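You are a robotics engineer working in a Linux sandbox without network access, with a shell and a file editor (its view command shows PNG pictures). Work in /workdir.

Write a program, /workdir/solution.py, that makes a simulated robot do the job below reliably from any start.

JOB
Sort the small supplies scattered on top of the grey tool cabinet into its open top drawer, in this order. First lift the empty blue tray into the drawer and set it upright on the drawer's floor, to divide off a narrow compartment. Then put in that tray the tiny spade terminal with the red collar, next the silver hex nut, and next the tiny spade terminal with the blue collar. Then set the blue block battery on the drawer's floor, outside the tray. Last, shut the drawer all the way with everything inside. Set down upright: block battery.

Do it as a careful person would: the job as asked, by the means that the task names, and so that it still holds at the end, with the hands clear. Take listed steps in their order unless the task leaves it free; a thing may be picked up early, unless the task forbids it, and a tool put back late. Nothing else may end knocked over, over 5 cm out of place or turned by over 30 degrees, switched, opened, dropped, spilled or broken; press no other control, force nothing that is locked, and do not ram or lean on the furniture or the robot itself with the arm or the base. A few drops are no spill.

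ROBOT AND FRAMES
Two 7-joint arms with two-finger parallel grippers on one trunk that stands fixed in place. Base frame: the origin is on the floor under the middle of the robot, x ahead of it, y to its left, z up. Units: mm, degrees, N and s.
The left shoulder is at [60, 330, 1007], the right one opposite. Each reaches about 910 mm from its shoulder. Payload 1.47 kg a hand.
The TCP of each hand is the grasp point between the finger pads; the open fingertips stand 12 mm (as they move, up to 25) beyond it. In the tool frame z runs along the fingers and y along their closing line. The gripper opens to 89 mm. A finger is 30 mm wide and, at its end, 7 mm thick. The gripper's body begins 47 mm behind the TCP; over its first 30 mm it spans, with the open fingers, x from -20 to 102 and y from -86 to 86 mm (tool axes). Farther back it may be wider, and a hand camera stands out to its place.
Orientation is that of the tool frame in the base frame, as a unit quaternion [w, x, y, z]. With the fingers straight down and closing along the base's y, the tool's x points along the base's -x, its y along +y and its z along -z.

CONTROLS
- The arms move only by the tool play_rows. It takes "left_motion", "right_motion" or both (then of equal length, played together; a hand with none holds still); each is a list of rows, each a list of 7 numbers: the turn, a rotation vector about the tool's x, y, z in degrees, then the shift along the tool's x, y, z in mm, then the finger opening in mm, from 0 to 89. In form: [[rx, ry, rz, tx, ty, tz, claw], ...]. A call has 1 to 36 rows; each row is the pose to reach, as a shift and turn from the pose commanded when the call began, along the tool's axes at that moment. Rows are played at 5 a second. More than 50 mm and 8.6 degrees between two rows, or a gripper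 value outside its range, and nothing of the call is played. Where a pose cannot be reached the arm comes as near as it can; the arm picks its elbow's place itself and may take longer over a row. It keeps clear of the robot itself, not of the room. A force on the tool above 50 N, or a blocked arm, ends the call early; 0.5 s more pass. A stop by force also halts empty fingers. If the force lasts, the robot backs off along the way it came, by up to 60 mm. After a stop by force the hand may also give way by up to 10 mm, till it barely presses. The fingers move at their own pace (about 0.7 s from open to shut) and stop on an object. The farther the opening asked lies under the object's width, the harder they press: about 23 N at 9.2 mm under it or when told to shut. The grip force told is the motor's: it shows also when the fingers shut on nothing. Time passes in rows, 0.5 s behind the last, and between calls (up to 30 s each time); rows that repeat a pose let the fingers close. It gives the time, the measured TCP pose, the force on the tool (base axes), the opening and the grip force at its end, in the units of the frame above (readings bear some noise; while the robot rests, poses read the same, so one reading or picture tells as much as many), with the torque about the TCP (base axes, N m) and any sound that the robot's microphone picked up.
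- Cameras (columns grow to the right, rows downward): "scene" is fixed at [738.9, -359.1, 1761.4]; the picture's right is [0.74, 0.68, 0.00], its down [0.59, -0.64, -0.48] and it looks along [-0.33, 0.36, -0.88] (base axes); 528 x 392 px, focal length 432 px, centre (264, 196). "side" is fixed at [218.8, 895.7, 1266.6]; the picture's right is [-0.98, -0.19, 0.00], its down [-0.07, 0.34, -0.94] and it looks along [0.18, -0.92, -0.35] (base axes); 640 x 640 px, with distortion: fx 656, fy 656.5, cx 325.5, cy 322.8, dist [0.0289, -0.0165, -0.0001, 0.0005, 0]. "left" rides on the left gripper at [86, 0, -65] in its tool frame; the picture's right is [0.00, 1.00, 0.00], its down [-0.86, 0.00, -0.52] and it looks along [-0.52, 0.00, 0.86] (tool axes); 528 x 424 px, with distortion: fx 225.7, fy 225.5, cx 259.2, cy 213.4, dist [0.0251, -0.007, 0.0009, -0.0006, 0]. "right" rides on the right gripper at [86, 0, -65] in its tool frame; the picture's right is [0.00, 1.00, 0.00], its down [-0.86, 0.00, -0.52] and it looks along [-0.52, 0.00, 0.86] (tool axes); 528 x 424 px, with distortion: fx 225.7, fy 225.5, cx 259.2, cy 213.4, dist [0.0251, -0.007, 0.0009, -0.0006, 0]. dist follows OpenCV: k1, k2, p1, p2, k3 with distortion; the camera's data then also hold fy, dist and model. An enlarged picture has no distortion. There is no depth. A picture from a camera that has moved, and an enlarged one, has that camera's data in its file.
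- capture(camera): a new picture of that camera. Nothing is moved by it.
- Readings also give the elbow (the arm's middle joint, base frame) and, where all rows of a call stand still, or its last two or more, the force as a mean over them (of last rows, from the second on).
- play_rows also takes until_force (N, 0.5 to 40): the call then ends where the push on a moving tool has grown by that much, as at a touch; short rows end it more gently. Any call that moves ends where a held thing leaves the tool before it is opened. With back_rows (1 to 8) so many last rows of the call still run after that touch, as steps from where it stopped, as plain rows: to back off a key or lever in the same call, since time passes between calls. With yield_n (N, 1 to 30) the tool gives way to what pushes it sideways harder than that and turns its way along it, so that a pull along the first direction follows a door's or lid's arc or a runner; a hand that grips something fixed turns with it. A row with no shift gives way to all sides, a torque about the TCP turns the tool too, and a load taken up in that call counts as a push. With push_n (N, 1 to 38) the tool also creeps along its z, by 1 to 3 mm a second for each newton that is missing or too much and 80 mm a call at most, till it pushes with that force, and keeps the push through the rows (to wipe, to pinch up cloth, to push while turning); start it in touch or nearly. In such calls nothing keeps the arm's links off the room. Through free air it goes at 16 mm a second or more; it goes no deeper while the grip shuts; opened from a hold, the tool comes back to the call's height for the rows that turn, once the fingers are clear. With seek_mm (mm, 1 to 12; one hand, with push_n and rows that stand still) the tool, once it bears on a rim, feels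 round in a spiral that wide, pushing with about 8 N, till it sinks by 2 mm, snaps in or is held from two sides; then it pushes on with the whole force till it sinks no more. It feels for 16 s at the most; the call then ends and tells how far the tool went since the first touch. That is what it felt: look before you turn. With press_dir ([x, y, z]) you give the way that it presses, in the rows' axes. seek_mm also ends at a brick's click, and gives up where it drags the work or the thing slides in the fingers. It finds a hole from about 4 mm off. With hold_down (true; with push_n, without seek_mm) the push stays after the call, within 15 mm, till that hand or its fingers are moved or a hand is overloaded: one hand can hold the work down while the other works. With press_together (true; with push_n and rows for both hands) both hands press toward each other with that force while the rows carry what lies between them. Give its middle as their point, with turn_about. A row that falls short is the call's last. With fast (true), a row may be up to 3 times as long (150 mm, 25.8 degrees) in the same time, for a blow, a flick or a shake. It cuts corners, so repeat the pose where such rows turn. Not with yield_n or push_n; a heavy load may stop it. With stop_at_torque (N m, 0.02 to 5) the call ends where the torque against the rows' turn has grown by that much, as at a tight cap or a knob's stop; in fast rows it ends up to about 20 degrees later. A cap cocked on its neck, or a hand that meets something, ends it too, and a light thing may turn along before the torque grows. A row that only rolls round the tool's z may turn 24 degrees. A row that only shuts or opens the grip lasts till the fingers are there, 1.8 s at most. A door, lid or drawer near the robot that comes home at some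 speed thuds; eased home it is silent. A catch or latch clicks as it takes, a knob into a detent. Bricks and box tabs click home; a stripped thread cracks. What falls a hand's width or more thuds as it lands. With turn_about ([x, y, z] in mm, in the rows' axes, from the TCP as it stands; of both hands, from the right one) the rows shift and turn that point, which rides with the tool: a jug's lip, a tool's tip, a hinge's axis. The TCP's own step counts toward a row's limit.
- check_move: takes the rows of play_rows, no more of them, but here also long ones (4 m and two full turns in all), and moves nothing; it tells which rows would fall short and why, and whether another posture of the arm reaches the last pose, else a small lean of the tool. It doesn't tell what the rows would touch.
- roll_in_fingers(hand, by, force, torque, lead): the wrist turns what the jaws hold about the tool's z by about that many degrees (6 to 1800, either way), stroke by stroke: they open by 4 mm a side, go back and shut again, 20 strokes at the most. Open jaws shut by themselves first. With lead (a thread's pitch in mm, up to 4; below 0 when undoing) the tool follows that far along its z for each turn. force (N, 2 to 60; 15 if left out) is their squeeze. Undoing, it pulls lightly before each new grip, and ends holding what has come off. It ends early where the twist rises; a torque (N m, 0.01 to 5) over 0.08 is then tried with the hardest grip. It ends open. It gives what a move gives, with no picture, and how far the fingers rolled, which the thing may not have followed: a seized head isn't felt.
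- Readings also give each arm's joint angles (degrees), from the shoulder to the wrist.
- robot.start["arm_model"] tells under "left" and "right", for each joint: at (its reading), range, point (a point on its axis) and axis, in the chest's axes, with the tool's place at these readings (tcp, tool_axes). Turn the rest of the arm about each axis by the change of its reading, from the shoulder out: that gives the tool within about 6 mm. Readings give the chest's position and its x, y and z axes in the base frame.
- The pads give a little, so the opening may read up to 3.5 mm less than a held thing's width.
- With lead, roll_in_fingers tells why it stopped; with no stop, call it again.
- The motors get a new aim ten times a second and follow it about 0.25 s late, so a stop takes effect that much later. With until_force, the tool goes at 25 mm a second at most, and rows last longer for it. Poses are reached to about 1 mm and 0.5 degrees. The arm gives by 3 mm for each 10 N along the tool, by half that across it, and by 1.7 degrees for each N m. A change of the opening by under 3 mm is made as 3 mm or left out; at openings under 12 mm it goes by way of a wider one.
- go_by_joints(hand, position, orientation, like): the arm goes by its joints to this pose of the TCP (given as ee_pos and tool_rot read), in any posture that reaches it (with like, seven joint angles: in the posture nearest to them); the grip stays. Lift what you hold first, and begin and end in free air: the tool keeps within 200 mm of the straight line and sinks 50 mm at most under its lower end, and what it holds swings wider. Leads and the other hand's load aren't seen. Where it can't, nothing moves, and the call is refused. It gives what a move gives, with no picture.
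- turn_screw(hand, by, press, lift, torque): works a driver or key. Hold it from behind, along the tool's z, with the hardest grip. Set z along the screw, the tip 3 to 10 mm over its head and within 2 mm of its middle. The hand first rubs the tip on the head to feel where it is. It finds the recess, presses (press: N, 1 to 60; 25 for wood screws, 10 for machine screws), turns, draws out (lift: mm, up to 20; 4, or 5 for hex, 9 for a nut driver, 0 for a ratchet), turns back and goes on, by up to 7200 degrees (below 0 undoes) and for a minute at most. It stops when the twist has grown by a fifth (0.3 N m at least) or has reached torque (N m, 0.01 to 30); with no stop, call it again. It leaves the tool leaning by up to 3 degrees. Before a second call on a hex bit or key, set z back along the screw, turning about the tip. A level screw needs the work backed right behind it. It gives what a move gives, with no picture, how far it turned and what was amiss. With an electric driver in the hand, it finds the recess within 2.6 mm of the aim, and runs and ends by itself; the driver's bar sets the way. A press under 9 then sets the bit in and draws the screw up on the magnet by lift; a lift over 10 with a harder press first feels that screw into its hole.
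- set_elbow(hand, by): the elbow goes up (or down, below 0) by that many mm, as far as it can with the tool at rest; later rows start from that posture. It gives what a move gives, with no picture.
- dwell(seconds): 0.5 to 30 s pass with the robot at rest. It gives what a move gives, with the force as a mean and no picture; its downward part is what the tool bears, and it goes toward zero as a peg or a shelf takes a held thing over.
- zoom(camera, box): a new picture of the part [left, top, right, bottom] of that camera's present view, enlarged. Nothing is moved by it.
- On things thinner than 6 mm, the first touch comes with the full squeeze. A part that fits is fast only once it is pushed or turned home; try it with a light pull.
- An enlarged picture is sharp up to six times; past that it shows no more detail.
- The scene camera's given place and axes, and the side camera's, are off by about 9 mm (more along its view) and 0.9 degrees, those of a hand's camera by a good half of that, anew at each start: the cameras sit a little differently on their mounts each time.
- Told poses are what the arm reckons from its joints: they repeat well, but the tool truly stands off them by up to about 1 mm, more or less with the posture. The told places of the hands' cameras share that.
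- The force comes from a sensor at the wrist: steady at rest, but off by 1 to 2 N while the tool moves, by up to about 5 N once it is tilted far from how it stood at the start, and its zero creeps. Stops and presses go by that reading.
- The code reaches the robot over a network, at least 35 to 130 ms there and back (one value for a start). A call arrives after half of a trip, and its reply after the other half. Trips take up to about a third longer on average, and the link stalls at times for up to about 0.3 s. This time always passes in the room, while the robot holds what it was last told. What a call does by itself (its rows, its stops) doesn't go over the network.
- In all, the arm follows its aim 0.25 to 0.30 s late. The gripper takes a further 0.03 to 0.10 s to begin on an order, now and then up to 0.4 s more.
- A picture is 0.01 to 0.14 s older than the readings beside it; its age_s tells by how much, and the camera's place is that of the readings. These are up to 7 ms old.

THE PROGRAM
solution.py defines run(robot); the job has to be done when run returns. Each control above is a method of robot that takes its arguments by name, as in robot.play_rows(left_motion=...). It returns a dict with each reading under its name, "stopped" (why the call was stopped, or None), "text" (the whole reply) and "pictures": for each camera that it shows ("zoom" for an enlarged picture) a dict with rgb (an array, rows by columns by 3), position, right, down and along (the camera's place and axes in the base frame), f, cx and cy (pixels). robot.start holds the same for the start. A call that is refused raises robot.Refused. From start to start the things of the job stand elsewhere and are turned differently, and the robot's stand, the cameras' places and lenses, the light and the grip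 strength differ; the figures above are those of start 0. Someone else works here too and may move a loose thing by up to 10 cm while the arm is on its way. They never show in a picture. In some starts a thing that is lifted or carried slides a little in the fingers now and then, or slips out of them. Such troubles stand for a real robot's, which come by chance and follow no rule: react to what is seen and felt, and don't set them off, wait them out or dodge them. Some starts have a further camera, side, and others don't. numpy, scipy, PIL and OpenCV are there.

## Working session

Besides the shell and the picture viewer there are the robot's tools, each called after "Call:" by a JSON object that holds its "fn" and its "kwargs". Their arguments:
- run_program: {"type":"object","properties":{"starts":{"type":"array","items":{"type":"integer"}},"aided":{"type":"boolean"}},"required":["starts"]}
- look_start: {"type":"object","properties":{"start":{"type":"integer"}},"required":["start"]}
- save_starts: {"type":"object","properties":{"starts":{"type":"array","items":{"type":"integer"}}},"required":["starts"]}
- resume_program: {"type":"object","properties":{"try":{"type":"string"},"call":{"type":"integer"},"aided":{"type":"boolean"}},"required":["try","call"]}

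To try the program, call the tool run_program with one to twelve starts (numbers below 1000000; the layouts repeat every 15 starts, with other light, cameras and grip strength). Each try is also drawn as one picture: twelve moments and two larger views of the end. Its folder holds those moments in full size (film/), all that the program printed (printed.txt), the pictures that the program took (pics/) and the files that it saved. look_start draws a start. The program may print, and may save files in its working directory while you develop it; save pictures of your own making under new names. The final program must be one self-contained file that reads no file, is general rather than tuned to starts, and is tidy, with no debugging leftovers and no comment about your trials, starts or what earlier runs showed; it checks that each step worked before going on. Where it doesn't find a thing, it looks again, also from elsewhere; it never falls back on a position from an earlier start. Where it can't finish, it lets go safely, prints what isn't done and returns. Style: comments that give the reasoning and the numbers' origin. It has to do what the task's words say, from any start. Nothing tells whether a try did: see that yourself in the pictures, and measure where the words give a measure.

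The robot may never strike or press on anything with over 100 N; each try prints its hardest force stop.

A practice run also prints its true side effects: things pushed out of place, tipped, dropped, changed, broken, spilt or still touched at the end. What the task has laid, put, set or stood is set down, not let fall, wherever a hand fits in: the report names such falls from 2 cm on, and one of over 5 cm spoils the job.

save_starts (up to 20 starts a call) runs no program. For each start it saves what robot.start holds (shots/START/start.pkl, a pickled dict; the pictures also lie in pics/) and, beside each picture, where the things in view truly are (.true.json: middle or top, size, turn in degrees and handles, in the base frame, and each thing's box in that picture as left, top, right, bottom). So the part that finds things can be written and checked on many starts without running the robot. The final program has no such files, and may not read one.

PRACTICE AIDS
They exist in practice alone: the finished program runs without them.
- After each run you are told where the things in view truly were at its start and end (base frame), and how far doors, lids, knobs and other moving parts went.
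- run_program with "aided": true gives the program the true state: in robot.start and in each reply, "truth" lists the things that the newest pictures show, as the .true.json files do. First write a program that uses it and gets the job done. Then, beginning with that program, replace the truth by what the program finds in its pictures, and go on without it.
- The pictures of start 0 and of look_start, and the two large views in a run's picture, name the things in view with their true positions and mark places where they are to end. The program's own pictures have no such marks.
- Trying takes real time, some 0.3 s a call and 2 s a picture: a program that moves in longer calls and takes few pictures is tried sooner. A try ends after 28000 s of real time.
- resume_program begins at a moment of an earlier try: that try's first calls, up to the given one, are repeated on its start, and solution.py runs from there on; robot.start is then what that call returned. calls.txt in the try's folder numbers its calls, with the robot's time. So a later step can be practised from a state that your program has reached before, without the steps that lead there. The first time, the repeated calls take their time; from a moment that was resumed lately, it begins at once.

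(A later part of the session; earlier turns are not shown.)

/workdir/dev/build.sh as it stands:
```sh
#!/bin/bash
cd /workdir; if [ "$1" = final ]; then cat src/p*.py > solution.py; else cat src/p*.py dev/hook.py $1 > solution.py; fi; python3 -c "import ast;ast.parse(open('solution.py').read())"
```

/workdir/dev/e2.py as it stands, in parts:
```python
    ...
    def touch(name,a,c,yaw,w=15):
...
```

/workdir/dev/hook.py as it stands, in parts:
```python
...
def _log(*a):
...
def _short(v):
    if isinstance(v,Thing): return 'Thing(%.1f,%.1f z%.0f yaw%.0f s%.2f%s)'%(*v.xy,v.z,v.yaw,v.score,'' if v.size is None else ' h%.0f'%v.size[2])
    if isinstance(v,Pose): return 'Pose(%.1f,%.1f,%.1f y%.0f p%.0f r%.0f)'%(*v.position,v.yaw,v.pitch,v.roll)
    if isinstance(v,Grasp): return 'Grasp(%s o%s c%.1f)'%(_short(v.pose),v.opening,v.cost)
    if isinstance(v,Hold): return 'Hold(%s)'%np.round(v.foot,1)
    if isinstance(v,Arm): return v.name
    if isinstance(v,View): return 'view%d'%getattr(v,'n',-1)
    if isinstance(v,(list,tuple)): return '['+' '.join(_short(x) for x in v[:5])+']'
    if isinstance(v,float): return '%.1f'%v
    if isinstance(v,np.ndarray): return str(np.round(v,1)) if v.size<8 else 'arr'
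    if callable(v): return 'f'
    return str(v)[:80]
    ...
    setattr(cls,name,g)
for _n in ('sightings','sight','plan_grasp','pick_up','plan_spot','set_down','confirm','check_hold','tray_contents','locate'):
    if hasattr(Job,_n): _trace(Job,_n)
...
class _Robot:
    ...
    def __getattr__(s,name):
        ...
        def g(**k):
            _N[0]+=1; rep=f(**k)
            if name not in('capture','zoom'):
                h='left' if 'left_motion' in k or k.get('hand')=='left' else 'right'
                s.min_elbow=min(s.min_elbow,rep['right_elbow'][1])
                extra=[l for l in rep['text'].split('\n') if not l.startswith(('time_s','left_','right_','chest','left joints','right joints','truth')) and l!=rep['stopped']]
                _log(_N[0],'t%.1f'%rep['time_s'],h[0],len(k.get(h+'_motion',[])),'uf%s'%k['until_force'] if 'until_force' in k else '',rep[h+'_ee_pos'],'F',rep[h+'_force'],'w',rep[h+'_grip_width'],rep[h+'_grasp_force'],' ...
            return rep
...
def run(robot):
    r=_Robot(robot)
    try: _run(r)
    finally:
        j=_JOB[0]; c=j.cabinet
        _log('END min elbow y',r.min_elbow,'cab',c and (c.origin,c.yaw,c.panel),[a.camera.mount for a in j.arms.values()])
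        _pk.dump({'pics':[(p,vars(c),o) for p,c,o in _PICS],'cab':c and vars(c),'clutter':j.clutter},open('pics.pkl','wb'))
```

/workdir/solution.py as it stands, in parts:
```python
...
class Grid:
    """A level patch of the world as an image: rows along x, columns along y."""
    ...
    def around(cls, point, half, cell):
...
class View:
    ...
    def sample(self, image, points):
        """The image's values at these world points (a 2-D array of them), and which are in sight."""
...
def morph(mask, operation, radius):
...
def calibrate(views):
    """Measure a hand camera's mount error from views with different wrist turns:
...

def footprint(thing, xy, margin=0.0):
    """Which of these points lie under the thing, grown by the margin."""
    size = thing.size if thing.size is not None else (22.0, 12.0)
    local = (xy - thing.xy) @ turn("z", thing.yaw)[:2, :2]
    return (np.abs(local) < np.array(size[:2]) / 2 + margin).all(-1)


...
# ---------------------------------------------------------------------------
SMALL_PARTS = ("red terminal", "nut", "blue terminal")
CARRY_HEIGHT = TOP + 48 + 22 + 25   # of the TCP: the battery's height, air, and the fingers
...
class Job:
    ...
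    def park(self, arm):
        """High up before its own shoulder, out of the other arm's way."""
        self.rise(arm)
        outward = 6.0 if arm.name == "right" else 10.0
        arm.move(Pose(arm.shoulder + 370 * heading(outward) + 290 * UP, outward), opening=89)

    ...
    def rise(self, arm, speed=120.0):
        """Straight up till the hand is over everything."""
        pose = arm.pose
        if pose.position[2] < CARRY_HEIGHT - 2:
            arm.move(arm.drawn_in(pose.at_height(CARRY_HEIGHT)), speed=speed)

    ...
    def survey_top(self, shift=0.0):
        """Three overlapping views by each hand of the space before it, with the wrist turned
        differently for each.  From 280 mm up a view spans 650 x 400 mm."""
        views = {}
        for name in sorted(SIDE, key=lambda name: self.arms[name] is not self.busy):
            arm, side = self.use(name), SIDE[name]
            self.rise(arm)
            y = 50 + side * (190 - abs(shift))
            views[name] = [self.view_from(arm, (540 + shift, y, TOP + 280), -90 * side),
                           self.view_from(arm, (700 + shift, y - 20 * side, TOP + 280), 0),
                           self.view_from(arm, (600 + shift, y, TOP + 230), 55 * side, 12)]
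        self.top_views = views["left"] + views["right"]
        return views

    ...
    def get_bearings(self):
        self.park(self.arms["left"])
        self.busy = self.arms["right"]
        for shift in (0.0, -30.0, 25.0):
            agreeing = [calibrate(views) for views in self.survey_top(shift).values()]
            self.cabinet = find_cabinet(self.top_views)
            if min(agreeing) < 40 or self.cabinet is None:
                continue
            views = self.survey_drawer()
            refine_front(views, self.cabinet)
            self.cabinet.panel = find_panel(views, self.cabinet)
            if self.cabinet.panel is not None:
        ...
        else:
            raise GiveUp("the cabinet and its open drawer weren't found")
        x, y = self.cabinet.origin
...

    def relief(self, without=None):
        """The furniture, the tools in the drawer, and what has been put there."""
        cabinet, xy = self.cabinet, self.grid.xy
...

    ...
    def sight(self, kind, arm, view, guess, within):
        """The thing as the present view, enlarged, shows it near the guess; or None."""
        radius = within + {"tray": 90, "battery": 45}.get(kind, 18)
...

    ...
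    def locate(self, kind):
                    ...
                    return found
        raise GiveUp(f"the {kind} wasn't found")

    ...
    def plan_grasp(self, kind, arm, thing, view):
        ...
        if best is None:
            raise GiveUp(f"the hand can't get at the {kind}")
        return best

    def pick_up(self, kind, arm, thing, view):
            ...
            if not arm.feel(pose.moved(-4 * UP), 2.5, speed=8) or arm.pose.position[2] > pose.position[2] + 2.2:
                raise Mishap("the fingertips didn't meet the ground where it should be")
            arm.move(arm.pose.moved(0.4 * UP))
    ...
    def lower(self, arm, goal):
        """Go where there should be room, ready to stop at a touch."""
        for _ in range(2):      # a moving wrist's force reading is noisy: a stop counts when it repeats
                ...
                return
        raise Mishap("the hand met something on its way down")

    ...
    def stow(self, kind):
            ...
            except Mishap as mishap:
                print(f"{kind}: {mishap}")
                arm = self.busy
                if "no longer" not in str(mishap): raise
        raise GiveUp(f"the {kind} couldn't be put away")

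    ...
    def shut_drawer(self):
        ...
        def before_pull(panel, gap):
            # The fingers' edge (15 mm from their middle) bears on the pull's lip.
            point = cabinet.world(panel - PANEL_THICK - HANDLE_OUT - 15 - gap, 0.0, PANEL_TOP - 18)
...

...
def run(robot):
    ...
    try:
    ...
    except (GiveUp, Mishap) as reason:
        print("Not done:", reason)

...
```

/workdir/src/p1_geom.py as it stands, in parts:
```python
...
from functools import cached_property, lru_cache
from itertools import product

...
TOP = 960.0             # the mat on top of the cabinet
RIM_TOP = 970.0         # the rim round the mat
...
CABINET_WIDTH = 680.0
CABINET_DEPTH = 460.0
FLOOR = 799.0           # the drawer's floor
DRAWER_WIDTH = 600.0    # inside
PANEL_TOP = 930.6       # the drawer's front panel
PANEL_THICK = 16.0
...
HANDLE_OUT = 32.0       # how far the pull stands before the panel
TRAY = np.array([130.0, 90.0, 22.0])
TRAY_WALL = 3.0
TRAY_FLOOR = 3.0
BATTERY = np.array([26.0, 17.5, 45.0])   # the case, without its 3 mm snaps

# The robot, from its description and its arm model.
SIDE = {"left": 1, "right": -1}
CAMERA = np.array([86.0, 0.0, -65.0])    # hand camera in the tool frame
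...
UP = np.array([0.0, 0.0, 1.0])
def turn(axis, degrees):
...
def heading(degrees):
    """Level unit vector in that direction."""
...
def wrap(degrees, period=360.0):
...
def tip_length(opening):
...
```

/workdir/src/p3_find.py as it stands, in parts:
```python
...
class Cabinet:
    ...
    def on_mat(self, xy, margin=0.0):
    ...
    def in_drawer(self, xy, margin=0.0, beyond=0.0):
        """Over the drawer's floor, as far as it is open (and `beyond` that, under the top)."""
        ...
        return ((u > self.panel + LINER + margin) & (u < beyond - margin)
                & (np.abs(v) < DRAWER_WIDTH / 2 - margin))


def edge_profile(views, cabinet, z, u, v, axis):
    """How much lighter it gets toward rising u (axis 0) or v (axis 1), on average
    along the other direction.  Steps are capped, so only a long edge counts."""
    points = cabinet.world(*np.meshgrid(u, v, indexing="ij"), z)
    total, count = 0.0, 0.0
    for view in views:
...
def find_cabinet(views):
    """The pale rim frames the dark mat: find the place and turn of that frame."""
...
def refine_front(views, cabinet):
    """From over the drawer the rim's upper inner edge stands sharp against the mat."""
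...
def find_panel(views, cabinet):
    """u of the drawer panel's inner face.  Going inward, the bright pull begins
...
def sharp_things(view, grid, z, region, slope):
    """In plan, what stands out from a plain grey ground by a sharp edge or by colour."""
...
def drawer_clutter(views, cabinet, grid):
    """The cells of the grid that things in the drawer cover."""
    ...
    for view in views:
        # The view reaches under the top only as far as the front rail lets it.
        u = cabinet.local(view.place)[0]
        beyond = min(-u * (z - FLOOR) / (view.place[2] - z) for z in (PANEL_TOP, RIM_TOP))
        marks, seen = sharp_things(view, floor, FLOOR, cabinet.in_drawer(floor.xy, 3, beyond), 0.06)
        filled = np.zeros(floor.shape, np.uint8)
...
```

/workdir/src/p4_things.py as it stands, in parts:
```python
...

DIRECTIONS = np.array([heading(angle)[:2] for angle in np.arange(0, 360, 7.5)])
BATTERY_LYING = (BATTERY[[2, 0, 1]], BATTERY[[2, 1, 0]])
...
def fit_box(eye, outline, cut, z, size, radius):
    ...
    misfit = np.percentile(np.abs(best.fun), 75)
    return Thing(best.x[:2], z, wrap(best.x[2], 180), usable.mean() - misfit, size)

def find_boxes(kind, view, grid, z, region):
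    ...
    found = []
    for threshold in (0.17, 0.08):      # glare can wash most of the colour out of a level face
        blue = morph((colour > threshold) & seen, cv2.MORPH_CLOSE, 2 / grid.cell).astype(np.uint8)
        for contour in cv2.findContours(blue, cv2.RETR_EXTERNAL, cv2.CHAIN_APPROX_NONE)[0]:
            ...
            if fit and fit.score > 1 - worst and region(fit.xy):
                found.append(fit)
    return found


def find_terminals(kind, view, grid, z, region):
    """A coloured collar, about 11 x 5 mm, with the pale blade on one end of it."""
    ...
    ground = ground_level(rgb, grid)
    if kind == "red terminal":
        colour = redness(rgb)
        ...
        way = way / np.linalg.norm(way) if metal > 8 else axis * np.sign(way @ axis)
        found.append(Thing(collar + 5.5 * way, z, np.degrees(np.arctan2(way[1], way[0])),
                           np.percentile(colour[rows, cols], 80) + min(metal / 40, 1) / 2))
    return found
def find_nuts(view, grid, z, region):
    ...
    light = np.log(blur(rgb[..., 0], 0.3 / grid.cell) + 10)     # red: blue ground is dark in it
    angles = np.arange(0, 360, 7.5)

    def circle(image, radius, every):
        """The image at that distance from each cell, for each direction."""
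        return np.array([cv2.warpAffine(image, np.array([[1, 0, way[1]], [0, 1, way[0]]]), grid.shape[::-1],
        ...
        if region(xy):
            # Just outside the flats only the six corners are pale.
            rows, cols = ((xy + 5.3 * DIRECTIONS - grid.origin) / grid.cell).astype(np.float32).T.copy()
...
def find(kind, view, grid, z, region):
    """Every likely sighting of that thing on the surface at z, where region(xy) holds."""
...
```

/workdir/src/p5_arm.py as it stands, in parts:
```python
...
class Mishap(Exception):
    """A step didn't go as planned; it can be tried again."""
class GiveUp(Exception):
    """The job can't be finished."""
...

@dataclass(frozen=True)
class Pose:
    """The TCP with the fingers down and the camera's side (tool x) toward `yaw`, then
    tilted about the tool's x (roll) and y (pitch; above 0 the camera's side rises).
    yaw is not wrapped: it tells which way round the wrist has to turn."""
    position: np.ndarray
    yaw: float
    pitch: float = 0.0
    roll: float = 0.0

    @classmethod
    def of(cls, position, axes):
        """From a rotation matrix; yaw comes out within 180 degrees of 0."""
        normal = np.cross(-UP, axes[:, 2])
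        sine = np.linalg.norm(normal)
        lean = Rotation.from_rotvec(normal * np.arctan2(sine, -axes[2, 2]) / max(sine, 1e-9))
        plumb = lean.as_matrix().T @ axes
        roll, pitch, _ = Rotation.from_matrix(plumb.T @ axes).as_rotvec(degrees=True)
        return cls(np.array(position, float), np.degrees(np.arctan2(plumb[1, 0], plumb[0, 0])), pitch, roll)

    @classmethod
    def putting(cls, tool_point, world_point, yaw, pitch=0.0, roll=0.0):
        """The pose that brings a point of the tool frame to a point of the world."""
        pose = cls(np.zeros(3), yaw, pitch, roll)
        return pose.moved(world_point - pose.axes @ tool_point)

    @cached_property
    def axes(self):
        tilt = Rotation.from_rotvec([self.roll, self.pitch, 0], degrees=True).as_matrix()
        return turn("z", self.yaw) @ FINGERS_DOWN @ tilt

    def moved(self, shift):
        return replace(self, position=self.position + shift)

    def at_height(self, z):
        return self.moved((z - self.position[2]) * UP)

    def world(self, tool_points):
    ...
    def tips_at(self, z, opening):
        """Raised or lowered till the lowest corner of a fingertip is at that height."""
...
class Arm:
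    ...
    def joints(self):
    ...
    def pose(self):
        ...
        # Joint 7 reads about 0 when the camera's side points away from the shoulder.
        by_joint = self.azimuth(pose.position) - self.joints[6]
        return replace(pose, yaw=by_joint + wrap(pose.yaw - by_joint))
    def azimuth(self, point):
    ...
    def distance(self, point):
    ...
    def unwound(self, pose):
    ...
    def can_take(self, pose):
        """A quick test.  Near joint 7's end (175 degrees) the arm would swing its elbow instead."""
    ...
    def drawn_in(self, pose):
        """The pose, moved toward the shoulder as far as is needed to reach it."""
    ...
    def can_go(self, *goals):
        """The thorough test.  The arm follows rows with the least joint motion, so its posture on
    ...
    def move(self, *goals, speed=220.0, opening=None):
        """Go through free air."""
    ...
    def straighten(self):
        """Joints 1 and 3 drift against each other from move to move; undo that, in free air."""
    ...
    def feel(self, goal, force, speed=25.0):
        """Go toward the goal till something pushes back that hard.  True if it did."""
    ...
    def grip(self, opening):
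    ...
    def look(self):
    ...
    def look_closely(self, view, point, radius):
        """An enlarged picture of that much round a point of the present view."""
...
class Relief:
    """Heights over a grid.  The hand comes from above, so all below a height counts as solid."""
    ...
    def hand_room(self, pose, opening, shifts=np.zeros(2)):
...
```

```bash
cd /workdir && python3 - <<'EOF'
p='src/p5_arm.py'; s=open(p).read()
s=s.replace('self.azimuth(pose.position) - self.joints[6]','self.azimuth(pose.position) + SIDE[self.name] * self.joints[6]')
s=s.replace('''

def footprint(thing, xy, margin=0.0):''','\n\n#CUT')
s=s.split('\n\n#CUT')[0]
open(p,'w').write(s)

p='src/p1_geom.py'; s=open(p).read()
s=s.replace('''BATTERY = np.array([26.0, 17.5, 45.0])   # the case, without its 3 mm snaps
''','''BATTERY = np.array([26.0, 17.5, 45.0])   # the case, without its 3 mm snaps
TERMINAL = np.array([22.0, 8.0, 5.0])
NUT = np.array([11.5, 11.5, 5.0])        # across its corners
''')
open(p,'w').write(s)

p='src/p3_find.py'; s=open(p).read()
s=s.replace('''                & (np.abs(v) < DRAWER_WIDTH / 2 - margin))

''','''                & (np.abs(v) < DRAWER_WIDTH / 2 - margin))

    def floor_in_sight(self, view, xy, margin=0.0):
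        """The same, as far as the front rail lets that view reach."""
        u = self.local(view.place)[0]
        return self.in_drawer(xy, margin, min(-u * (z - FLOOR) / (view.place[2] - z) for z in (PANEL_TOP, RIM_TOP)))

''',1)
s=s.replace('''        # The view reaches under the top only as far as the front rail lets it.
        u = cabinet.local(view.place)[0]
        beyond = min(-u * (z - FLOOR) / (view.place[2] - z) for z in (PANEL_TOP, RIM_TOP))
        marks, seen = sharp_things(view, floor, FLOOR, cabinet.in_drawer(floor.xy, 3, beyond), 0.06)''',
'''        marks, seen = sharp_things(view, floor, FLOOR, cabinet.floor_in_sight(view, floor.xy, 3), 0.06)''')
open(p,'w').write(s)

p='src/p4_things.py'; s=open(p).read()
a=s.index('@dataclass\nclass Thing'); b=s.index('DIRECTIONS =')
s=s[:a]+'''@dataclass
class Thing:
    xy: np.ndarray
    z: float            # the surface it rests on
    yaw: float          # of its long side; toward a terminal's blade or a lying battery's snaps
    size: np.ndarray    # length, width and height as it lies
    score: float = 0.0  # of a sighting: higher is surer

    @property
    def middle(self):
        return np.array([*self.xy, self.z + self.size[2] / 2])

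    @property
    def toppled(self):
        return self.size[0] == BATTERY[2]

    @property
    def axes(self):
        """Its own axes, whose z is up when it stands as it should."""
        if not self.toppled:
            return turn("z", self.yaw)
        return turn("z", self.yaw) @ turn("y", 90) @ turn("z", 90 if self.size[1] > self.size[2] else 0)

    def covers(self, xy, margin=0.0):
        """Which of these points lie under it, grown by the margin."""
        local = (xy - self.xy) @ turn("z", self.yaw)[:2, :2]
        return (np.abs(local) < self.size[:2] / 2 + margin).all(-1)

    def sole(self):
        """Points all over its underside, but for the corners, which are round."""
        half = self.size[:2] / 2
        spread = np.reshape(np.meshgrid(*(np.linspace(-h, h, 2 + int(h / 2)) for h in half)), (2, -1)).T
        spread = spread[np.abs(spread).sum(1) < half.sum() - half.min() / 7]
        return np.column_stack([self.xy + spread @ turn("z", self.yaw)[:2, :2].T, np.full(len(spread), self.z + 1)])


'''+s[b:]
s=s.replace('Thing(best.x[:2], z, wrap(best.x[2], 180), usable.mean() - misfit, size)','Thing(best.x[:2], z, wrap(best.x[2], 180), size, usable.mean() - misfit)')
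s=s.replace('''    for threshold in (0.17, 0.08):      # glare can wash most of the colour out of a level face
        blue = morph((colour > threshold) & seen, cv2.MORPH_CLOSE, 2 / grid.cell).astype(np.uint8)''',
'''    # A wall nearby mirrors some of the blue, and glare can wash most of it out of a level face.
    for threshold in (0.24, 0.16, 0.08):
        blue = morph((colour > threshold) & seen, cv2.MORPH_CLOSE, 1 / grid.cell).astype(np.uint8)''')
s=s.replace('''                found.append(fit)
    return found

''','''                found.append(toward_snaps(fit, view) if fit.toppled else fit)
    return found


def toward_snaps(battery, view):
    """The lying battery, its yaw toward the end where the two pale snaps stand out."""
    # They are 13 mm apart along the case's wide side and 7 mm across.
    snaps = np.array([[[side * 6.5 + across, 0, length] for side in (-1, 1) for across in (-2, 0, 2)]
                      for length in (23.5, 24.5)])
    snaps[..., 1] = 0
    ends = [battery, replace(battery, yaw=battery.yaw + 180)]
    pale = view.rgb.min(2).astype(np.float32)
    return max(ends, key=lambda end: view.sample(pale, end.middle + snaps @ end.axes.T)[0].mean())

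''',1)
s=s.replace('''np.degrees(np.arctan2(way[1], way[0])),
                           np.percentile''','''np.degrees(np.arctan2(way[1], way[0])), TERMINAL,
                           np.percentile''')
s=s.replace('''    angles = np.arange(0, 360, 7.5)

    def circle''','''
    def circle''')
a=s.index('            # Just outside the flats'); b=s.index('    return found\n\n\ndef find(')
s=s[:a]+'            found.append(Thing(xy, z, 0.0, NUT, float(score[row, col])))\n'+s[b:]
s=s.replace("    snaps[..., 1] = 0\n","")
open(p,'w').write(s)
EOF
cat > src/p6_job.py <<'EOF'


# ---------------------------------------------------------------------------
# Ways to take hold
# ---------------------------------------------------------------------------
@dataclass
class Grasp:
    pose: Pose
    opening: float      # on the way down
    cost: float


def sine(degrees):
    return abs(np.sin(np.radians(degrees)))


def small_grasps(kind, thing):
    """The fingertips go right down to the ground.  A tilt, to reach far or past a wall, lifts them
    off it at the part: that gap has to stay well under a blade's 2.5 mm."""
    if kind == "nut":       # the pads turn it onto its flats
        turns = [(yaw, 0) for yaw in range(0, 360, 15)]
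    else:
        turns = [(thing.yaw + side + skew, skew) for side in (0, 180)
                 for skew in (0, -10, 10, -20, 20, -32, 32, -45, 45, -60, 60)]
    for (yaw, skew), pitch, roll, slide in product(turns, (0, 3, -3, 6, -6, 10, -10, 16, -16, 24, -24),
                                                   (0, 3, -3, 6, -6), (0, -6, 6, -11, 11)):
        gap = (15 + np.sign(pitch) * slide) * sine(pitch) + 15 * sine(roll)
        if gap > (3.0 if kind == "nut" else 2.0):
            continue
        # The part's width as the fingers meet it, and 7 mm of play on each side.
        opening = round(25 if kind == "nut" else 21 + 22 * sine(skew))
        aim = thing.middle
        if (pitch or slide) and kind != "nut":
            aim = aim + 6 * heading(thing.yaw)      # the blade's edges hold where the round collar would slip
        pose = Pose.putting([slide, 0, tip_length(opening)], aim, yaw, pitch, roll)
        yield Grasp(pose.tips_at(thing.z + 0.3, opening), opening,
                    0.12 * abs(skew) + 4 * gap + 0.2 * abs(pitch) + 0.25 * abs(slide))


def tray_grasps(thing):
    """The tray is wider than the hand opens, so a wall is pinched: best a long one, near its middle."""
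    for side, slide, flip, pitch, roll in product((0, 90, 180, 270), (0, -12, 12, -25, 25), (0, 180),
                                                  (0, 6, -6, 12, -12, 20, -20), (0, 8, -8, 16, -16)):
        along, outward = heading(thing.yaw + side), heading(thing.yaw + side + 90)
        wall = thing.middle + outward * (TRAY[0 if side % 180 else 1] - TRAY_WALL) / 2 + slide * along
        pose = Pose.putting([0, 0, tip_length(22)], wall, thing.yaw + side + flip, pitch, roll)
        # Pinching rolls the tray with the hand: that may lift its far side, but not press it down.
        if roll == 0 or pose.axes[:, 2] @ outward < 0:
            yield Grasp(pose.tips_at(thing.z + TRAY_FLOOR + 3, 22), 22,
                        (25 if side % 180 else 0) + 0.15 * abs(slide) + 0.5 * abs(pitch) + 0.6 * abs(roll))


def standing_grasps(thing):
    """The battery by its upper 28 mm, best across the thin way: the pads then hold it squarely."""
    for side, pitch in product((0, 90, 180, 270), (0, 6, -6, 12, -12, 18, -18, 24, -24, 30, 36)):
        opening = round(thing.size[0 if side % 180 else 1] + 24)
        pose = Pose.putting([0, 0, tip_length(opening) - 10], thing.middle, thing.yaw + side, pitch)
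        yield Grasp(pose.tips_at(thing.z + 17, opening), opening, (5 if side % 180 else 0) + 0.3 * abs(pitch))


def lying_grasps(thing):
    """A hand that leans well toward the snaps can stand the battery up by leaning over the other
    way.  Where it can't lean so, it takes the battery to a place where it can."""
    for side, lean, play in product((0, 180), (55, 48, 35, 0, 10, -10, 20, -20, -30), (22, 12)):
        opening = round(thing.size[1] + play)
        aim = thing.middle + 0.2 * max(lean, 0) * heading(thing.yaw)
        pose = Pose.putting([0, 0, tip_length(opening)], aim, thing.yaw + side, lean if side else -lean)
        yield Grasp(pose.tips_at(thing.z + 1.5, opening), opening,
                    (0.1 * (55 - lean) if lean >= 35 else 40 + 0.3 * abs(lean)) + 0.4 * (22 - play))


def grasps_for(kind, thing):
    if kind in SMALL_PARTS:
        return small_grasps(kind, thing)
    if kind == "tray":
        return tray_grasps(thing)
    return lying_grasps(thing) if thing.toppled else standing_grasps(thing)


@dataclass
class Hold:
    """A thing in the hand: how it lay and was taken, and its middle and axes in the tool frame."""
    kind: str
    thing: Thing
    grasp: Grasp
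    middle: np.ndarray
    axes: np.ndarray

    def setting(self, target):
        """The hand's pose that makes the thing lie as the target does."""
        axes = target.axes @ self.axes.T
        return Pose.of(target.middle - axes @ self.middle, axes)


# ---------------------------------------------------------------------------
# The job
# ---------------------------------------------------------------------------
SMALL_PARTS = ("red terminal", "nut", "blue terminal")
ORDER = ("tray", *SMALL_PARTS, "battery")
CARRY_HEIGHT = TOP + 48 + 22 + 25   # of the TCP: the battery's height, air, and the fingers
# A sighting from close by has to score this much.
SURE = {"tray": -0.8, "battery": -0.6, "red terminal": 0.4, "blue terminal": 0.5, "nut": 0.25}


class Job:
    def __init__(self, robot):
        self.arms = {name: Arm(robot, name) for name in SIDE}
        self.busy = None        # the arm that is out of its parking place
        self.cabinet = self.grid = self.clutter = None
        self.top_views = []
        self.last_place = {}    # kind -> where to look first
        self.placed = {}        # kind -> Thing, as it was seen lying in the drawer
        self.failed = []        # poses at which a grasp or a setting down went wrong
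        self.clearing = None    # where the tray stood: a patch of the top that is known to be free
        self.hold = None

    # -- getting about -------------------------------------------------------
    def park(self):
        """High up before its own shoulder, out of the other arm's way."""
        arm = self.busy
        self.rise(arm)
        outward = 6.0 if arm.name == "right" else 10.0
        arm.move(Pose(arm.shoulder + 370 * heading(outward) + 290 * UP, outward), opening=89)
        arm.straighten()
        self.busy = None

    def use(self, arm):
        if self.busy not in (None, arm):
            self.park()
        self.busy = arm
        self.rise(arm)
        return arm

    def rise(self, arm):
        """Straight up till the hand is over everything."""
        pose = arm.pose
        if pose.position[2] < CARRY_HEIGHT - 2:
            arm.move(arm.drawn_in(pose.at_height(CARRY_HEIGHT)), speed=120)

    def lower(self, arm, goal):
        """Go where there should be room, ready to stop at a touch."""
        for _ in range(2):      # a moving wrist's force reading is noisy: a stop counts when it repeats
            if not arm.feel(goal, 4.0):
                return
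        raise Mishap("the hand met something on its way down")

    def view_from(self, arm, eye, yaw, pitch=CAMERA_LEAN):
        arm.move(Pose.putting(CAMERA, np.array(eye, float), yaw, pitch), opening=89)
        return arm.look()

    def view_over(self, arm, place):
        """Look down on a place of the top or the drawer, with the wrist turned little."""
        self.use(arm)
        u, v = self.cabinet.local(place.xy)
        if place.z < TOP:   # from over the middle of the opening; from its front, to see under the top
            u = np.clip(-100 - 2 * max(u + 20, 0), self.cabinet.panel + 25, 0)
        eye = self.cabinet.world(u, v, TOP + 210)
        poses = [arm.unwound(Pose.putting(CAMERA, eye, arm.azimuth(eye) + twist, pitch))
                 for pitch in (CAMERA_LEAN, 22, 14) for twist in (0, 30, -30, 60, -60, 90, -90, 120, -120)]
        poses = [pose for pose in poses if arm.can_take(pose)]
        poses.append(arm.drawn_in(Pose.putting(CAMERA, eye, arm.azimuth(eye), CAMERA_LEAN + 10)))
        pose = next(filter(arm.can_go, poses), None)
        if pose is None:
            raise Mishap(f"the {arm.name} hand can't look there")
        arm.move(pose, opening=89)
        return arm.look()

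    # -- the lie of the land ---------------------------------------------------
    def survey_top(self, shift=0.0):
        """Three overlapping views by each hand of the space before it, with the wrist turned
        differently for each.  From 280 mm up a view spans 650 x 400 mm."""
        views = {}
        for name in sorted(SIDE, key=lambda name: self.arms[name] is not self.busy):
            arm, side = self.use(self.arms[name]), SIDE[name]
            y = 50 + side * (190 - abs(shift))
            views[name] = [self.view_from(arm, (540 + shift, y, TOP + 280), -90 * side),
                           self.view_from(arm, (700 + shift, y - 20 * side, TOP + 280), 0),
                           self.view_from(arm, (600 + shift, y, TOP + 230), 55 * side, 12)]
        self.top_views = views["left"] + views["right"]
        return views

    def drawer_places(self):
        """From over these three, the camera sees all of the drawer's open part."""
        return [Thing(self.cabinet.world(-90.0, v), FLOOR, 0.0, NUT) for v in (170.0, 0.0, -170.0)]

    def get_bearings(self):
        self.use(self.arms["left"])
        self.use(self.arms["right"])
        for shift in (0.0, -30.0, 25.0):
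            agreeing = [calibrate(views) for views in self.survey_top(shift).values()]
            self.cabinet = find_cabinet(self.top_views)
            if min(agreeing) < 40 or self.cabinet is None:
                continue
            # The left arm has room to fold for these views.
            left = self.use(self.arms["left"])
            views = [self.view_from(left, [*place.xy, TOP + 200], self.cabinet.yaw - 90)
                     for place in self.drawer_places()]
            refine_front(views, self.cabinet)
            self.cabinet.panel = find_panel(views, self.cabinet)
            if self.cabinet.panel is not None:
                break
        else:
            raise GiveUp("the cabinet and its open drawer weren't found")
        x, y = self.cabinet.origin
        self.grid = Grid(x - 340, x + 540, y - 440, y + 440, 2.0)
        self.clutter = Relief(self.grid, np.where(drawer_clutter(views, self.cabinet, self.grid), TOP, 0.0))
        # The wall is 500 mm from the cabinet's middle; the elbow's housing takes 60 of them.
        self.arms["right"].least_elbow_y = y - 500 + 60 + 15
        self.park()

    def relief(self, without):
        """The furniture, the tools in the drawer, and what has been put there."""
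        cabinet, xy = self.cabinet, self.grid.xy
        u, v = cabinet.local(xy)
        heights = np.zeros(self.grid.shape)
        wide = np.abs(v) < CABINET_WIDTH / 2
        heights[wide & (u > cabinet.panel - PANEL_THICK - HANDLE_OUT) & (u <= 0)] = PANEL_TOP
        heights[wide & (u > 0) & (u < CABINET_DEPTH)] = RIM_TOP
        heights[cabinet.on_mat(xy)] = TOP
        inside = cabinet.in_drawer(xy)
        # Tools count as tall as the fingers are slim; the rest of the hand passes over them.
        heights[inside] = np.where(self.clutter.maps[1][inside] < 0, FLOOR + 46, FLOOR)
        for kind, thing in self.placed.items():
            if kind != without:
                heights[thing.covers(xy, 0.5)] = thing.z + thing.size[2]
                if kind == "tray":
                    heights[thing.covers(xy, -TRAY_WALL - 0.5)] = FLOOR + TRAY_FLOOR
        return Relief(self.grid, heights)

    # -- finding ---------------------------------------------------------------
    def ground(self, view, z, margin=0.0):
        """A test of which points are bare mat, or bare drawer floor in that view's sight."""
        if z == TOP:
            return lambda xy: self.cabinet.on_mat(xy, margin)
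        return lambda xy: (self.cabinet.floor_in_sight(view, xy, margin)
                           & (self.clutter.room(np.zeros((1, 3)), shifts=xy) > -3))

    def sightings(self, kind):
        """Places where the survey's views show that thing, the best agreed first."""
        x, y = self.cabinet.origin
        grid = Grid(x - 30, x + 490, y - 370, y + 370, 1.0)
        seen = [thing for view in self.top_views for thing in find(kind, view, grid, TOP, self.cabinet.on_mat)]
        near = 5.0 if kind in SMALL_PARTS else 15.0

        def support(thing):
            return sum(np.exp(3 * other.score) for other in (thing, *seen)
                       if np.linalg.norm(other.xy - thing.xy) < near)

        places = []
        for thing in sorted(seen, key=support, reverse=True):
            if all(np.linalg.norm(thing.xy - other.xy) > 20 for other in places):
                places.append(thing)
        return places

    def sight(self, kind, arm, view, guess, within):
        """The thing as the present view, enlarged, shows it near the guess; or None."""
        radius = within + {"tray": 90, "battery": 45}.get(kind, 18)
        close = arm.look_closely(view, np.array([*guess.xy, guess.z]), radius)
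        grid = Grid.around(guess.xy, radius + 10, 0.25 if radius < 40 else 0.5)
        found = []
        for z in {guess.z} if within < 50 else (TOP, FLOOR + TRAY_FLOOR * (kind in SMALL_PARTS)):
            bare = self.ground(view, z)
            found += find(kind, close, grid, z, lambda xy: np.linalg.norm(xy - guess.xy) < within and bare(xy))
        thing = max(found, key=lambda thing: thing.score, default=None)
        if thing is None or thing.score < SURE[kind]:
            return None
        if thing.z < TOP:
            in_tray = kind != "tray" and "tray" in self.placed and self.placed["tray"].covers(thing.xy, -TRAY_WALL)
            thing.z = FLOOR + TRAY_FLOOR * bool(in_tray)
        return thing

    def guesses(self, kind):
        """Where to look, the likeliest first.  When the old pictures are used up, new ones are taken."""
        if kind in self.last_place:
            yield self.last_place[kind]
        else:
            yield from self.sightings(kind)[:2]
        for shift in (-30.0, 25.0):
            if kind in self.last_place:     # it has been in the hand, so it may lie in the drawer
                yield from self.drawer_places()
            self.survey_top(shift)
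            yield from self.sightings(kind)[:3]

    def arm_for(self, place):
        """On the top, the nearer arm.  Over the drawer, the left one, which has room for its elbow."""
        if place.z < TOP:
            return self.arms["left"]
        return min(self.arms.values(), key=lambda arm: arm.distance(place.xy))

    def locate(self, kind):
        """The thing as seen from straight above, and that view."""
        for guess in self.guesses(kind):
            arm = self.arm_for(guess)
            view = self.view_over(arm, guess)
            thing = self.sight(kind, arm, view, guess, 15)
            # It may have bounced or been moved by up to 10 cm; then this very view shows it.
            nearby = None if thing else self.sight(kind, arm, view, guess, 120)
            if nearby:
                arm = self.arm_for(nearby)
                view = self.view_over(arm, nearby)
                thing = self.sight(kind, arm, view, nearby, 15)
            if thing:
                self.last_place[kind] = thing
                return thing, view
        raise GiveUp(f"the {kind} wasn't found")

    def is_stowed(self, kind, thing):
        if kind in SMALL_PARTS:
            return thing.z == FLOOR + TRAY_FLOOR
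        # Resting on the floor alone: not on a tool or on the tray's wall.
        return thing.z == FLOOR and not thing.toppled and self.relief(kind).room(thing.sole()) > -2

    # -- picking up --------------------------------------------------------------
    def stigma(self, pose):
        """What it costs to try again a pose that has failed."""
        return 12 * sum(np.linalg.norm(pose.position - other.position) < 7 and abs(wrap(pose.yaw - other.yaw)) < 8
                        for other in self.failed)

    def approach(self, arm, grasp, thing):
        """The way down: from carrying height to a last look, to just over the thing, to the grasp."""
        clear = grasp.pose.moved((min(thing.size[2], 28) + 2) * UP)
        return [arm.drawn_in(clear.at_height(CARRY_HEIGHT)), arm.drawn_in(clear.moved(25 * UP)), clear, grasp.pose]

    def plan_grasp(self, kind, arm, thing, view):
        """The best grasp that this arm can make, or None."""
        grid = Grid.around(thing.xy, 130, 1.0)
        marks, _ = sharp_things(view, grid, thing.z, self.ground(view, thing.z, 4.0)(grid.xy), 0.07)
        # Seen from above, a thing's top spreads beyond its foot.
        marks &= ~thing.covers(grid.xy, {"tray": 12, "battery": 8}.get(kind, 4))
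        neighbours, relief = Relief(grid, np.where(marks, thing.z + 45, 0.0)), self.relief(kind)
        best = None
        for grasp in sorted(grasps_for(kind, thing), key=lambda grasp: grasp.cost):
            if best and grasp.cost > best.cost:
                break
            pose = grasp.pose = arm.unwound(grasp.pose)
            room = relief.hand_room(pose, grasp.opening) if arm.can_take(pose) else 0
            if room < 0.5:
                continue
            # The furniture is certain; a mark in the picture may be only a shadow.
            grasp.cost += (2.0 * max(6 - room, 0) + 1.2 * np.clip(7 - neighbours.hand_room(pose, grasp.opening), 0, 12)
                           + 0.01 * abs(pose.yaw - arm.azimuth(pose.position)) + self.stigma(pose))
            if best is None or grasp.cost < best.cost:
                way = self.approach(arm, grasp, thing)
                if arm.can_take(way[2]) and arm.can_go(*way):
                    best = grasp
        return best

    def pick_up(self, kind, thing, view):
        for arm in sorted(self.arms.values(), key=lambda arm: arm is not self.busy):
            grasp = self.plan_grasp(kind, arm, thing, view)
            if grasp:
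                break
        else:
            raise GiveUp(f"the hand can't get at the {kind}")
        above, hover, clear, pose = self.approach(self.use(arm), grasp, thing)
        self.failed.append(pose)
        arm.move(above, opening=grasp.opening)
        self.lower(arm, hover)
        again = self.still_there(kind, arm, thing)
        if kind in SMALL_PARTS:
            pose = pose.moved([*(again.xy - thing.xy), 0])
            self.lower(arm, pose.moved(5 * UP))
            if not arm.feel(pose.moved(-4 * UP), 2.5, speed=8) or arm.pose.position[2] > pose.position[2] + 2.2:
                raise Mishap("the fingertips didn't meet the ground where it should be")
            # The tips draw back a little as they shut; the arm's give keeps them on the ground.
            arm.move(arm.pose.moved(-(0.8 + 7 * sine(pose.roll)) * UP))
        else:
            self.lower(arm, clear)
            self.lower(arm, pose)
            self.still_there(kind, arm, thing)
        arm.grip(0)
        middle = (thing.middle - pose.position) @ pose.axes
        if kind == "tray":      # the pinch has laid its wall flat between the fingers
            level = replace(pose, roll=0.0)
            middle = (thing.middle - pose.position) @ level.axes
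            middle[1] = np.sign(middle[1]) * min((TRAY[:2] - TRAY_WALL) / 2, key=lambda half: abs(half - abs(middle[1])))
            pose = level
        self.hold = Hold(kind, thing, grasp, middle, pose.axes.T @ thing.axes)
        arm.move(clear, hover, speed=60)
        self.check_hold(arm)
        self.failed.pop()
        if kind == "tray" and thing.z == TOP:
            self.clearing = thing

    def still_there(self, kind, arm, thing):
        again = self.sight(kind, arm, arm.look(), thing, 8)
        if again is None:
            raise Mishap("it is no longer where it was seen")
        return again

    def is_holding(self, arm):
        if self.hold is None:
            return False
        # The tray's wall is 3 mm thick, a terminal's blade 7 wide.
        return arm.width > (12 if self.hold.kind == "battery" else 1.0)

    def check_hold(self, arm):
        if not self.is_holding(arm):
            raise Mishap("it isn't in the fingers")

    # -- setting down --------------------------------------------------------------
    def best_setting(self, arm, options, spots):
        """Options are (the hand's pose, the thing, a cost) for a spot at the origin.  Of all options
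        at all spots, the one with the most room round hand and thing that the arm can go to."""
        relief, opening, ranked = self.relief(self.hold.kind), self.release_opening(arm), []
        for pose, target, cost in options:
            rooms = relief.room(target.sole(), shifts=spots)
            free = spots[rooms > 1]
            # More than 22 mm is of no further use.
            rooms = np.minimum(np.minimum(rooms[rooms > 1], 22), relief.hand_room(pose, opening, free))
            if self.hold.kind == "tray":
                # Later the hand has to come down inside it, with a finger's room before the far wall.
                later = Pose(np.array([0, 0, FLOOR + 30]), self.cabinet.yaw + 90)
                inner = np.outer(TRAY[1] / 2 - 25 - rooms, heading(self.cabinet.yaw)[:2])
                rooms = np.minimum(rooms, relief.hand_room(later.moved(20 * UP), 19, free + inner))
            for k in np.argsort(-rooms)[:400]:
                if rooms[k] > 1:
                    there = arm.unwound(pose.moved([*free[k], 0]))
                    ranked.append((rooms[k] - cost - self.stigma(there), there, replace(target, xy=free[k])))
        ranked.sort(key=lambda item: -item[0])
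        within_reach = (item[1:] for item in ranked if arm.can_take(item[1].moved(15 * UP)))
        for pose, target in islice(within_reach, 120):
            if arm.can_go(arm.drawn_in(pose.at_height(CARRY_HEIGHT)), pose):
                return pose, target
        return None

    def release_opening(self, arm):
        return round(arm.width + (18 if self.hold.kind == "battery" else 10))

    def plan_setting(self, arm):
        """The hand's pose for putting down what it holds, and how the thing then lies."""
        hold, cabinet, origin = self.hold, self.cabinet, np.zeros(2)
        if hold.kind in SMALL_PARTS:
            tray, opening = self.placed["tray"], self.release_opening(arm)
            spots = tray.xy + Grid(-48, 48, -28, 28, 2.0).xy.reshape(-1, 2) @ turn("z", tray.yaw)[:2, :2].T
            options = []
            for side, pitch in product((0, 90, 180, 270), (0, 12, -12, 24, -24)):
                pose = Pose.putting(hold.middle, np.zeros(3), cabinet.yaw + side, pitch)
                options.append((pose.tips_at(FLOOR + TRAY_FLOOR + 0.5, opening),
                                Thing(origin, FLOOR + TRAY_FLOOR, pose.yaw, TERMINAL), 0.3 * abs(pitch)))
            return self.best_setting(arm, options, spots)
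        plan = None
        if not hold.thing.toppled:
            spots = cabinet.world(*np.meshgrid(np.arange(cabinet.panel + 30, -30, 2.0), np.arange(-260.0, 261, 4)))
            spots = spots.reshape(-1, 2)
            if hold.kind == "battery":
                spots = spots[~self.placed["tray"].covers(spots, 25)]
            targets = [Thing(origin, FLOOR, cabinet.yaw + side, hold.thing.size) for side in (0, 90, 180, 270)]
            plan = self.best_setting(arm, [(hold.setting(target), target, 0.0) for target in targets], spots)
        if plan is None and hold.kind == "battery":
            # By way of the top: stood up if this hold allows it, else laid with its snaps toward the arm.
            spots = self.clearing.xy + Grid(-20, 20, -20, 20, 20.0).xy.reshape(-1, 2)
            targets = [Thing(origin, TOP, yaw, BATTERY) for yaw in range(0, 360, 20)]
            plan = self.best_setting(arm, [(hold.setting(target), target, 0.0) for target in targets], spots)
            if plan is None:
                nearer = self.arm_for(self.clearing)
                targets = [Thing(origin, TOP, nearer.azimuth(self.clearing.xy) + 180 + off, hold.thing.size)
                           for off in (0, 30, -30, 60, -60)]
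                plan = self.best_setting(arm, [(hold.setting(target), target, k) for k, target in enumerate(targets)], spots)
        return plan

    def let_go(self, arm, pose):
        """Lower what is held till it bears, open, and draw the fingers clear."""
        self.lower(arm, pose.moved(12 * UP))
        if not arm.feel(pose.moved(-10 * UP), 4.0, speed=10):
            raise Mishap("nothing was felt under it")
        opening, self.hold = self.release_opening(arm), None
        arm.grip(opening)
        arm.move(arm.drawn_in(arm.pose.moved(35 * UP)), speed=50)

    def set_down(self, arm):
        kind = self.hold.kind
        self.rise(arm)
        plan = self.plan_setting(arm)
        if plan is None:
            self.failed.append(self.hold.grasp.pose)
            raise Mishap("this hold fits nowhere")
        pose, target = plan
        arm.move(arm.drawn_in(pose.at_height(CARRY_HEIGHT)), speed=150)
        self.check_hold(arm)
        self.failed.append(pose)
        self.let_go(arm, pose)
        self.failed.pop()
        self.last_place[kind] = target

    def recover(self):
        """After a mishap: put back what is still held, or note where it left the hand."""
        arm, hold = self.busy, self.hold
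        if self.is_holding(arm):
            self.rise(arm)
            pose = hold.grasp.pose
            arm.move(arm.drawn_in(pose.at_height(CARRY_HEIGHT)), speed=150)
            self.let_go(arm, pose)
        elif hold:
            xy = arm.pose.world(hold.middle)[:2]
            self.last_place[hold.kind] = replace(hold.thing, xy=xy, z=TOP if self.cabinet.local(xy)[0] > 0 else FLOOR)
        self.hold = None
        if self.busy:
            self.park()

    def stow(self, kind):
        """Move the thing till a look shows it where it belongs."""
        self.placed.pop(kind, None)
        for _ in range(8):
            try:
                thing, view = self.locate(kind)
                if self.is_stowed(kind, thing):
                    self.placed[kind] = thing
                    self.park()
                    return
                self.pick_up(kind, thing, view)
                self.set_down(self.busy)
            except Mishap as mishap:
                print(f"{kind}: {mishap}")
                self.recover()
        raise GiveUp(f"the {kind} couldn't be put away")

    # -- shutting ------------------------------------------------------------------
    def shut_drawer(self):
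        arm, cabinet = self.use(self.arms["left"]), self.cabinet

        def before_pull(panel, gap):
            # The fingers' edge (15 mm from their middle) bears on the pull's lip.
            point = cabinet.world(panel - PANEL_THICK - HANDLE_OUT - 15 - gap, 0.0, PANEL_TOP - 18)
            return Pose.putting([0, 0, tip_length(0)], point, cabinet.yaw)

        start = before_pull(cabinet.panel, 10)
        arm.move(start.at_height(CARRY_HEIGHT), opening=6)
        self.lower(arm, start)
        touched = arm.feel(before_pull(PANEL_THICK, 25), 25.0)
        touched = arm.feel(before_pull(PANEL_THICK, -10), 18.0, speed=10)
        arm.move(arm.pose.moved(-15 * heading(cabinet.yaw)), speed=50)
        self.rise(arm)
        self.view_from(arm, cabinet.world(-85.0, 0.0, TOP + 200), cabinet.yaw - 90)
        self.park()


def run(robot):
    job = Job(robot)
    try:
        job.get_bearings()
        for kind in ORDER:
            job.stow(kind)
        job.shut_drawer()
    except (GiveUp, Mishap) as reason:
        print("Not done:", reason)
EOF
sed -i 's/^from itertools import product/from itertools import islice, product/' src/p1_geom.py
python3 - <<'EOF'
p='/workdir/dev/hook.py'; s=open(p).read()
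s=s.replace("'Hold(%s)'%np.round(v.foot,1)","'Hold(%s)'%np.round(v.middle,1)")
s=s.replace("('sightings','sight','plan_grasp','pick_up','plan_spot','set_down','confirm','check_hold','tray_contents','locate')","('sightings','sight','plan_grasp','pick_up','plan_setting','set_down','is_stowed','recover','locate','remeasure')")
s=s.replace("""'q4 %.0f q7 %.0f ey %.0f'%(rep[h+'_joint angles'][3],rep[h+'_joint angles'][6],rep[h+'_elbow'][1])""","""'q3 %.0f q4 %.0f q7 %.0f ey %.0f'%(rep[h+'_joint angles'][2],rep[h+'_joint angles'][3],rep[h+'_joint angles'][6],rep[h+'_elbow'][1])""")
s=s.replace("""            return rep
        return g""","""            j=_JOB[0] if _JOB else None
            if j and j.hold and 'truth' in rep and j.busy and name=='play_rows':
                n=j.busy.name; w,*xyz=rep[n+'_tool_rot']; R=Rotation.from_quat([*xyz,w]).as_matrix()
                for t in rep['truth']:
                    if t['name']==_NAMES[j.hold.kind]: _log('     held',(np.array(t['centre'])-rep[n+'_ee_pos'])@R,'thought',j.hold.middle,'yaw',t.get('yaw'),'tilt',t.get('tilt'),t['centre'])
            return rep
        return g
_NAMES={'tray':'small parts tray','red terminal':'red spade terminal','blue terminal':'blue spade terminal','nut':'hex nut','battery':'block battery'}""")
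s=s.replace("'clutter':j.clutter}","'clutter':j.clutter and j.clutter.maps[1]<0}")
open(p,'w').write(s)
EOF
dev/build.sh && python3 -m pyflakes solution.py 2>&1 | head
```

```text
python3.13: No module named pyflakes
```

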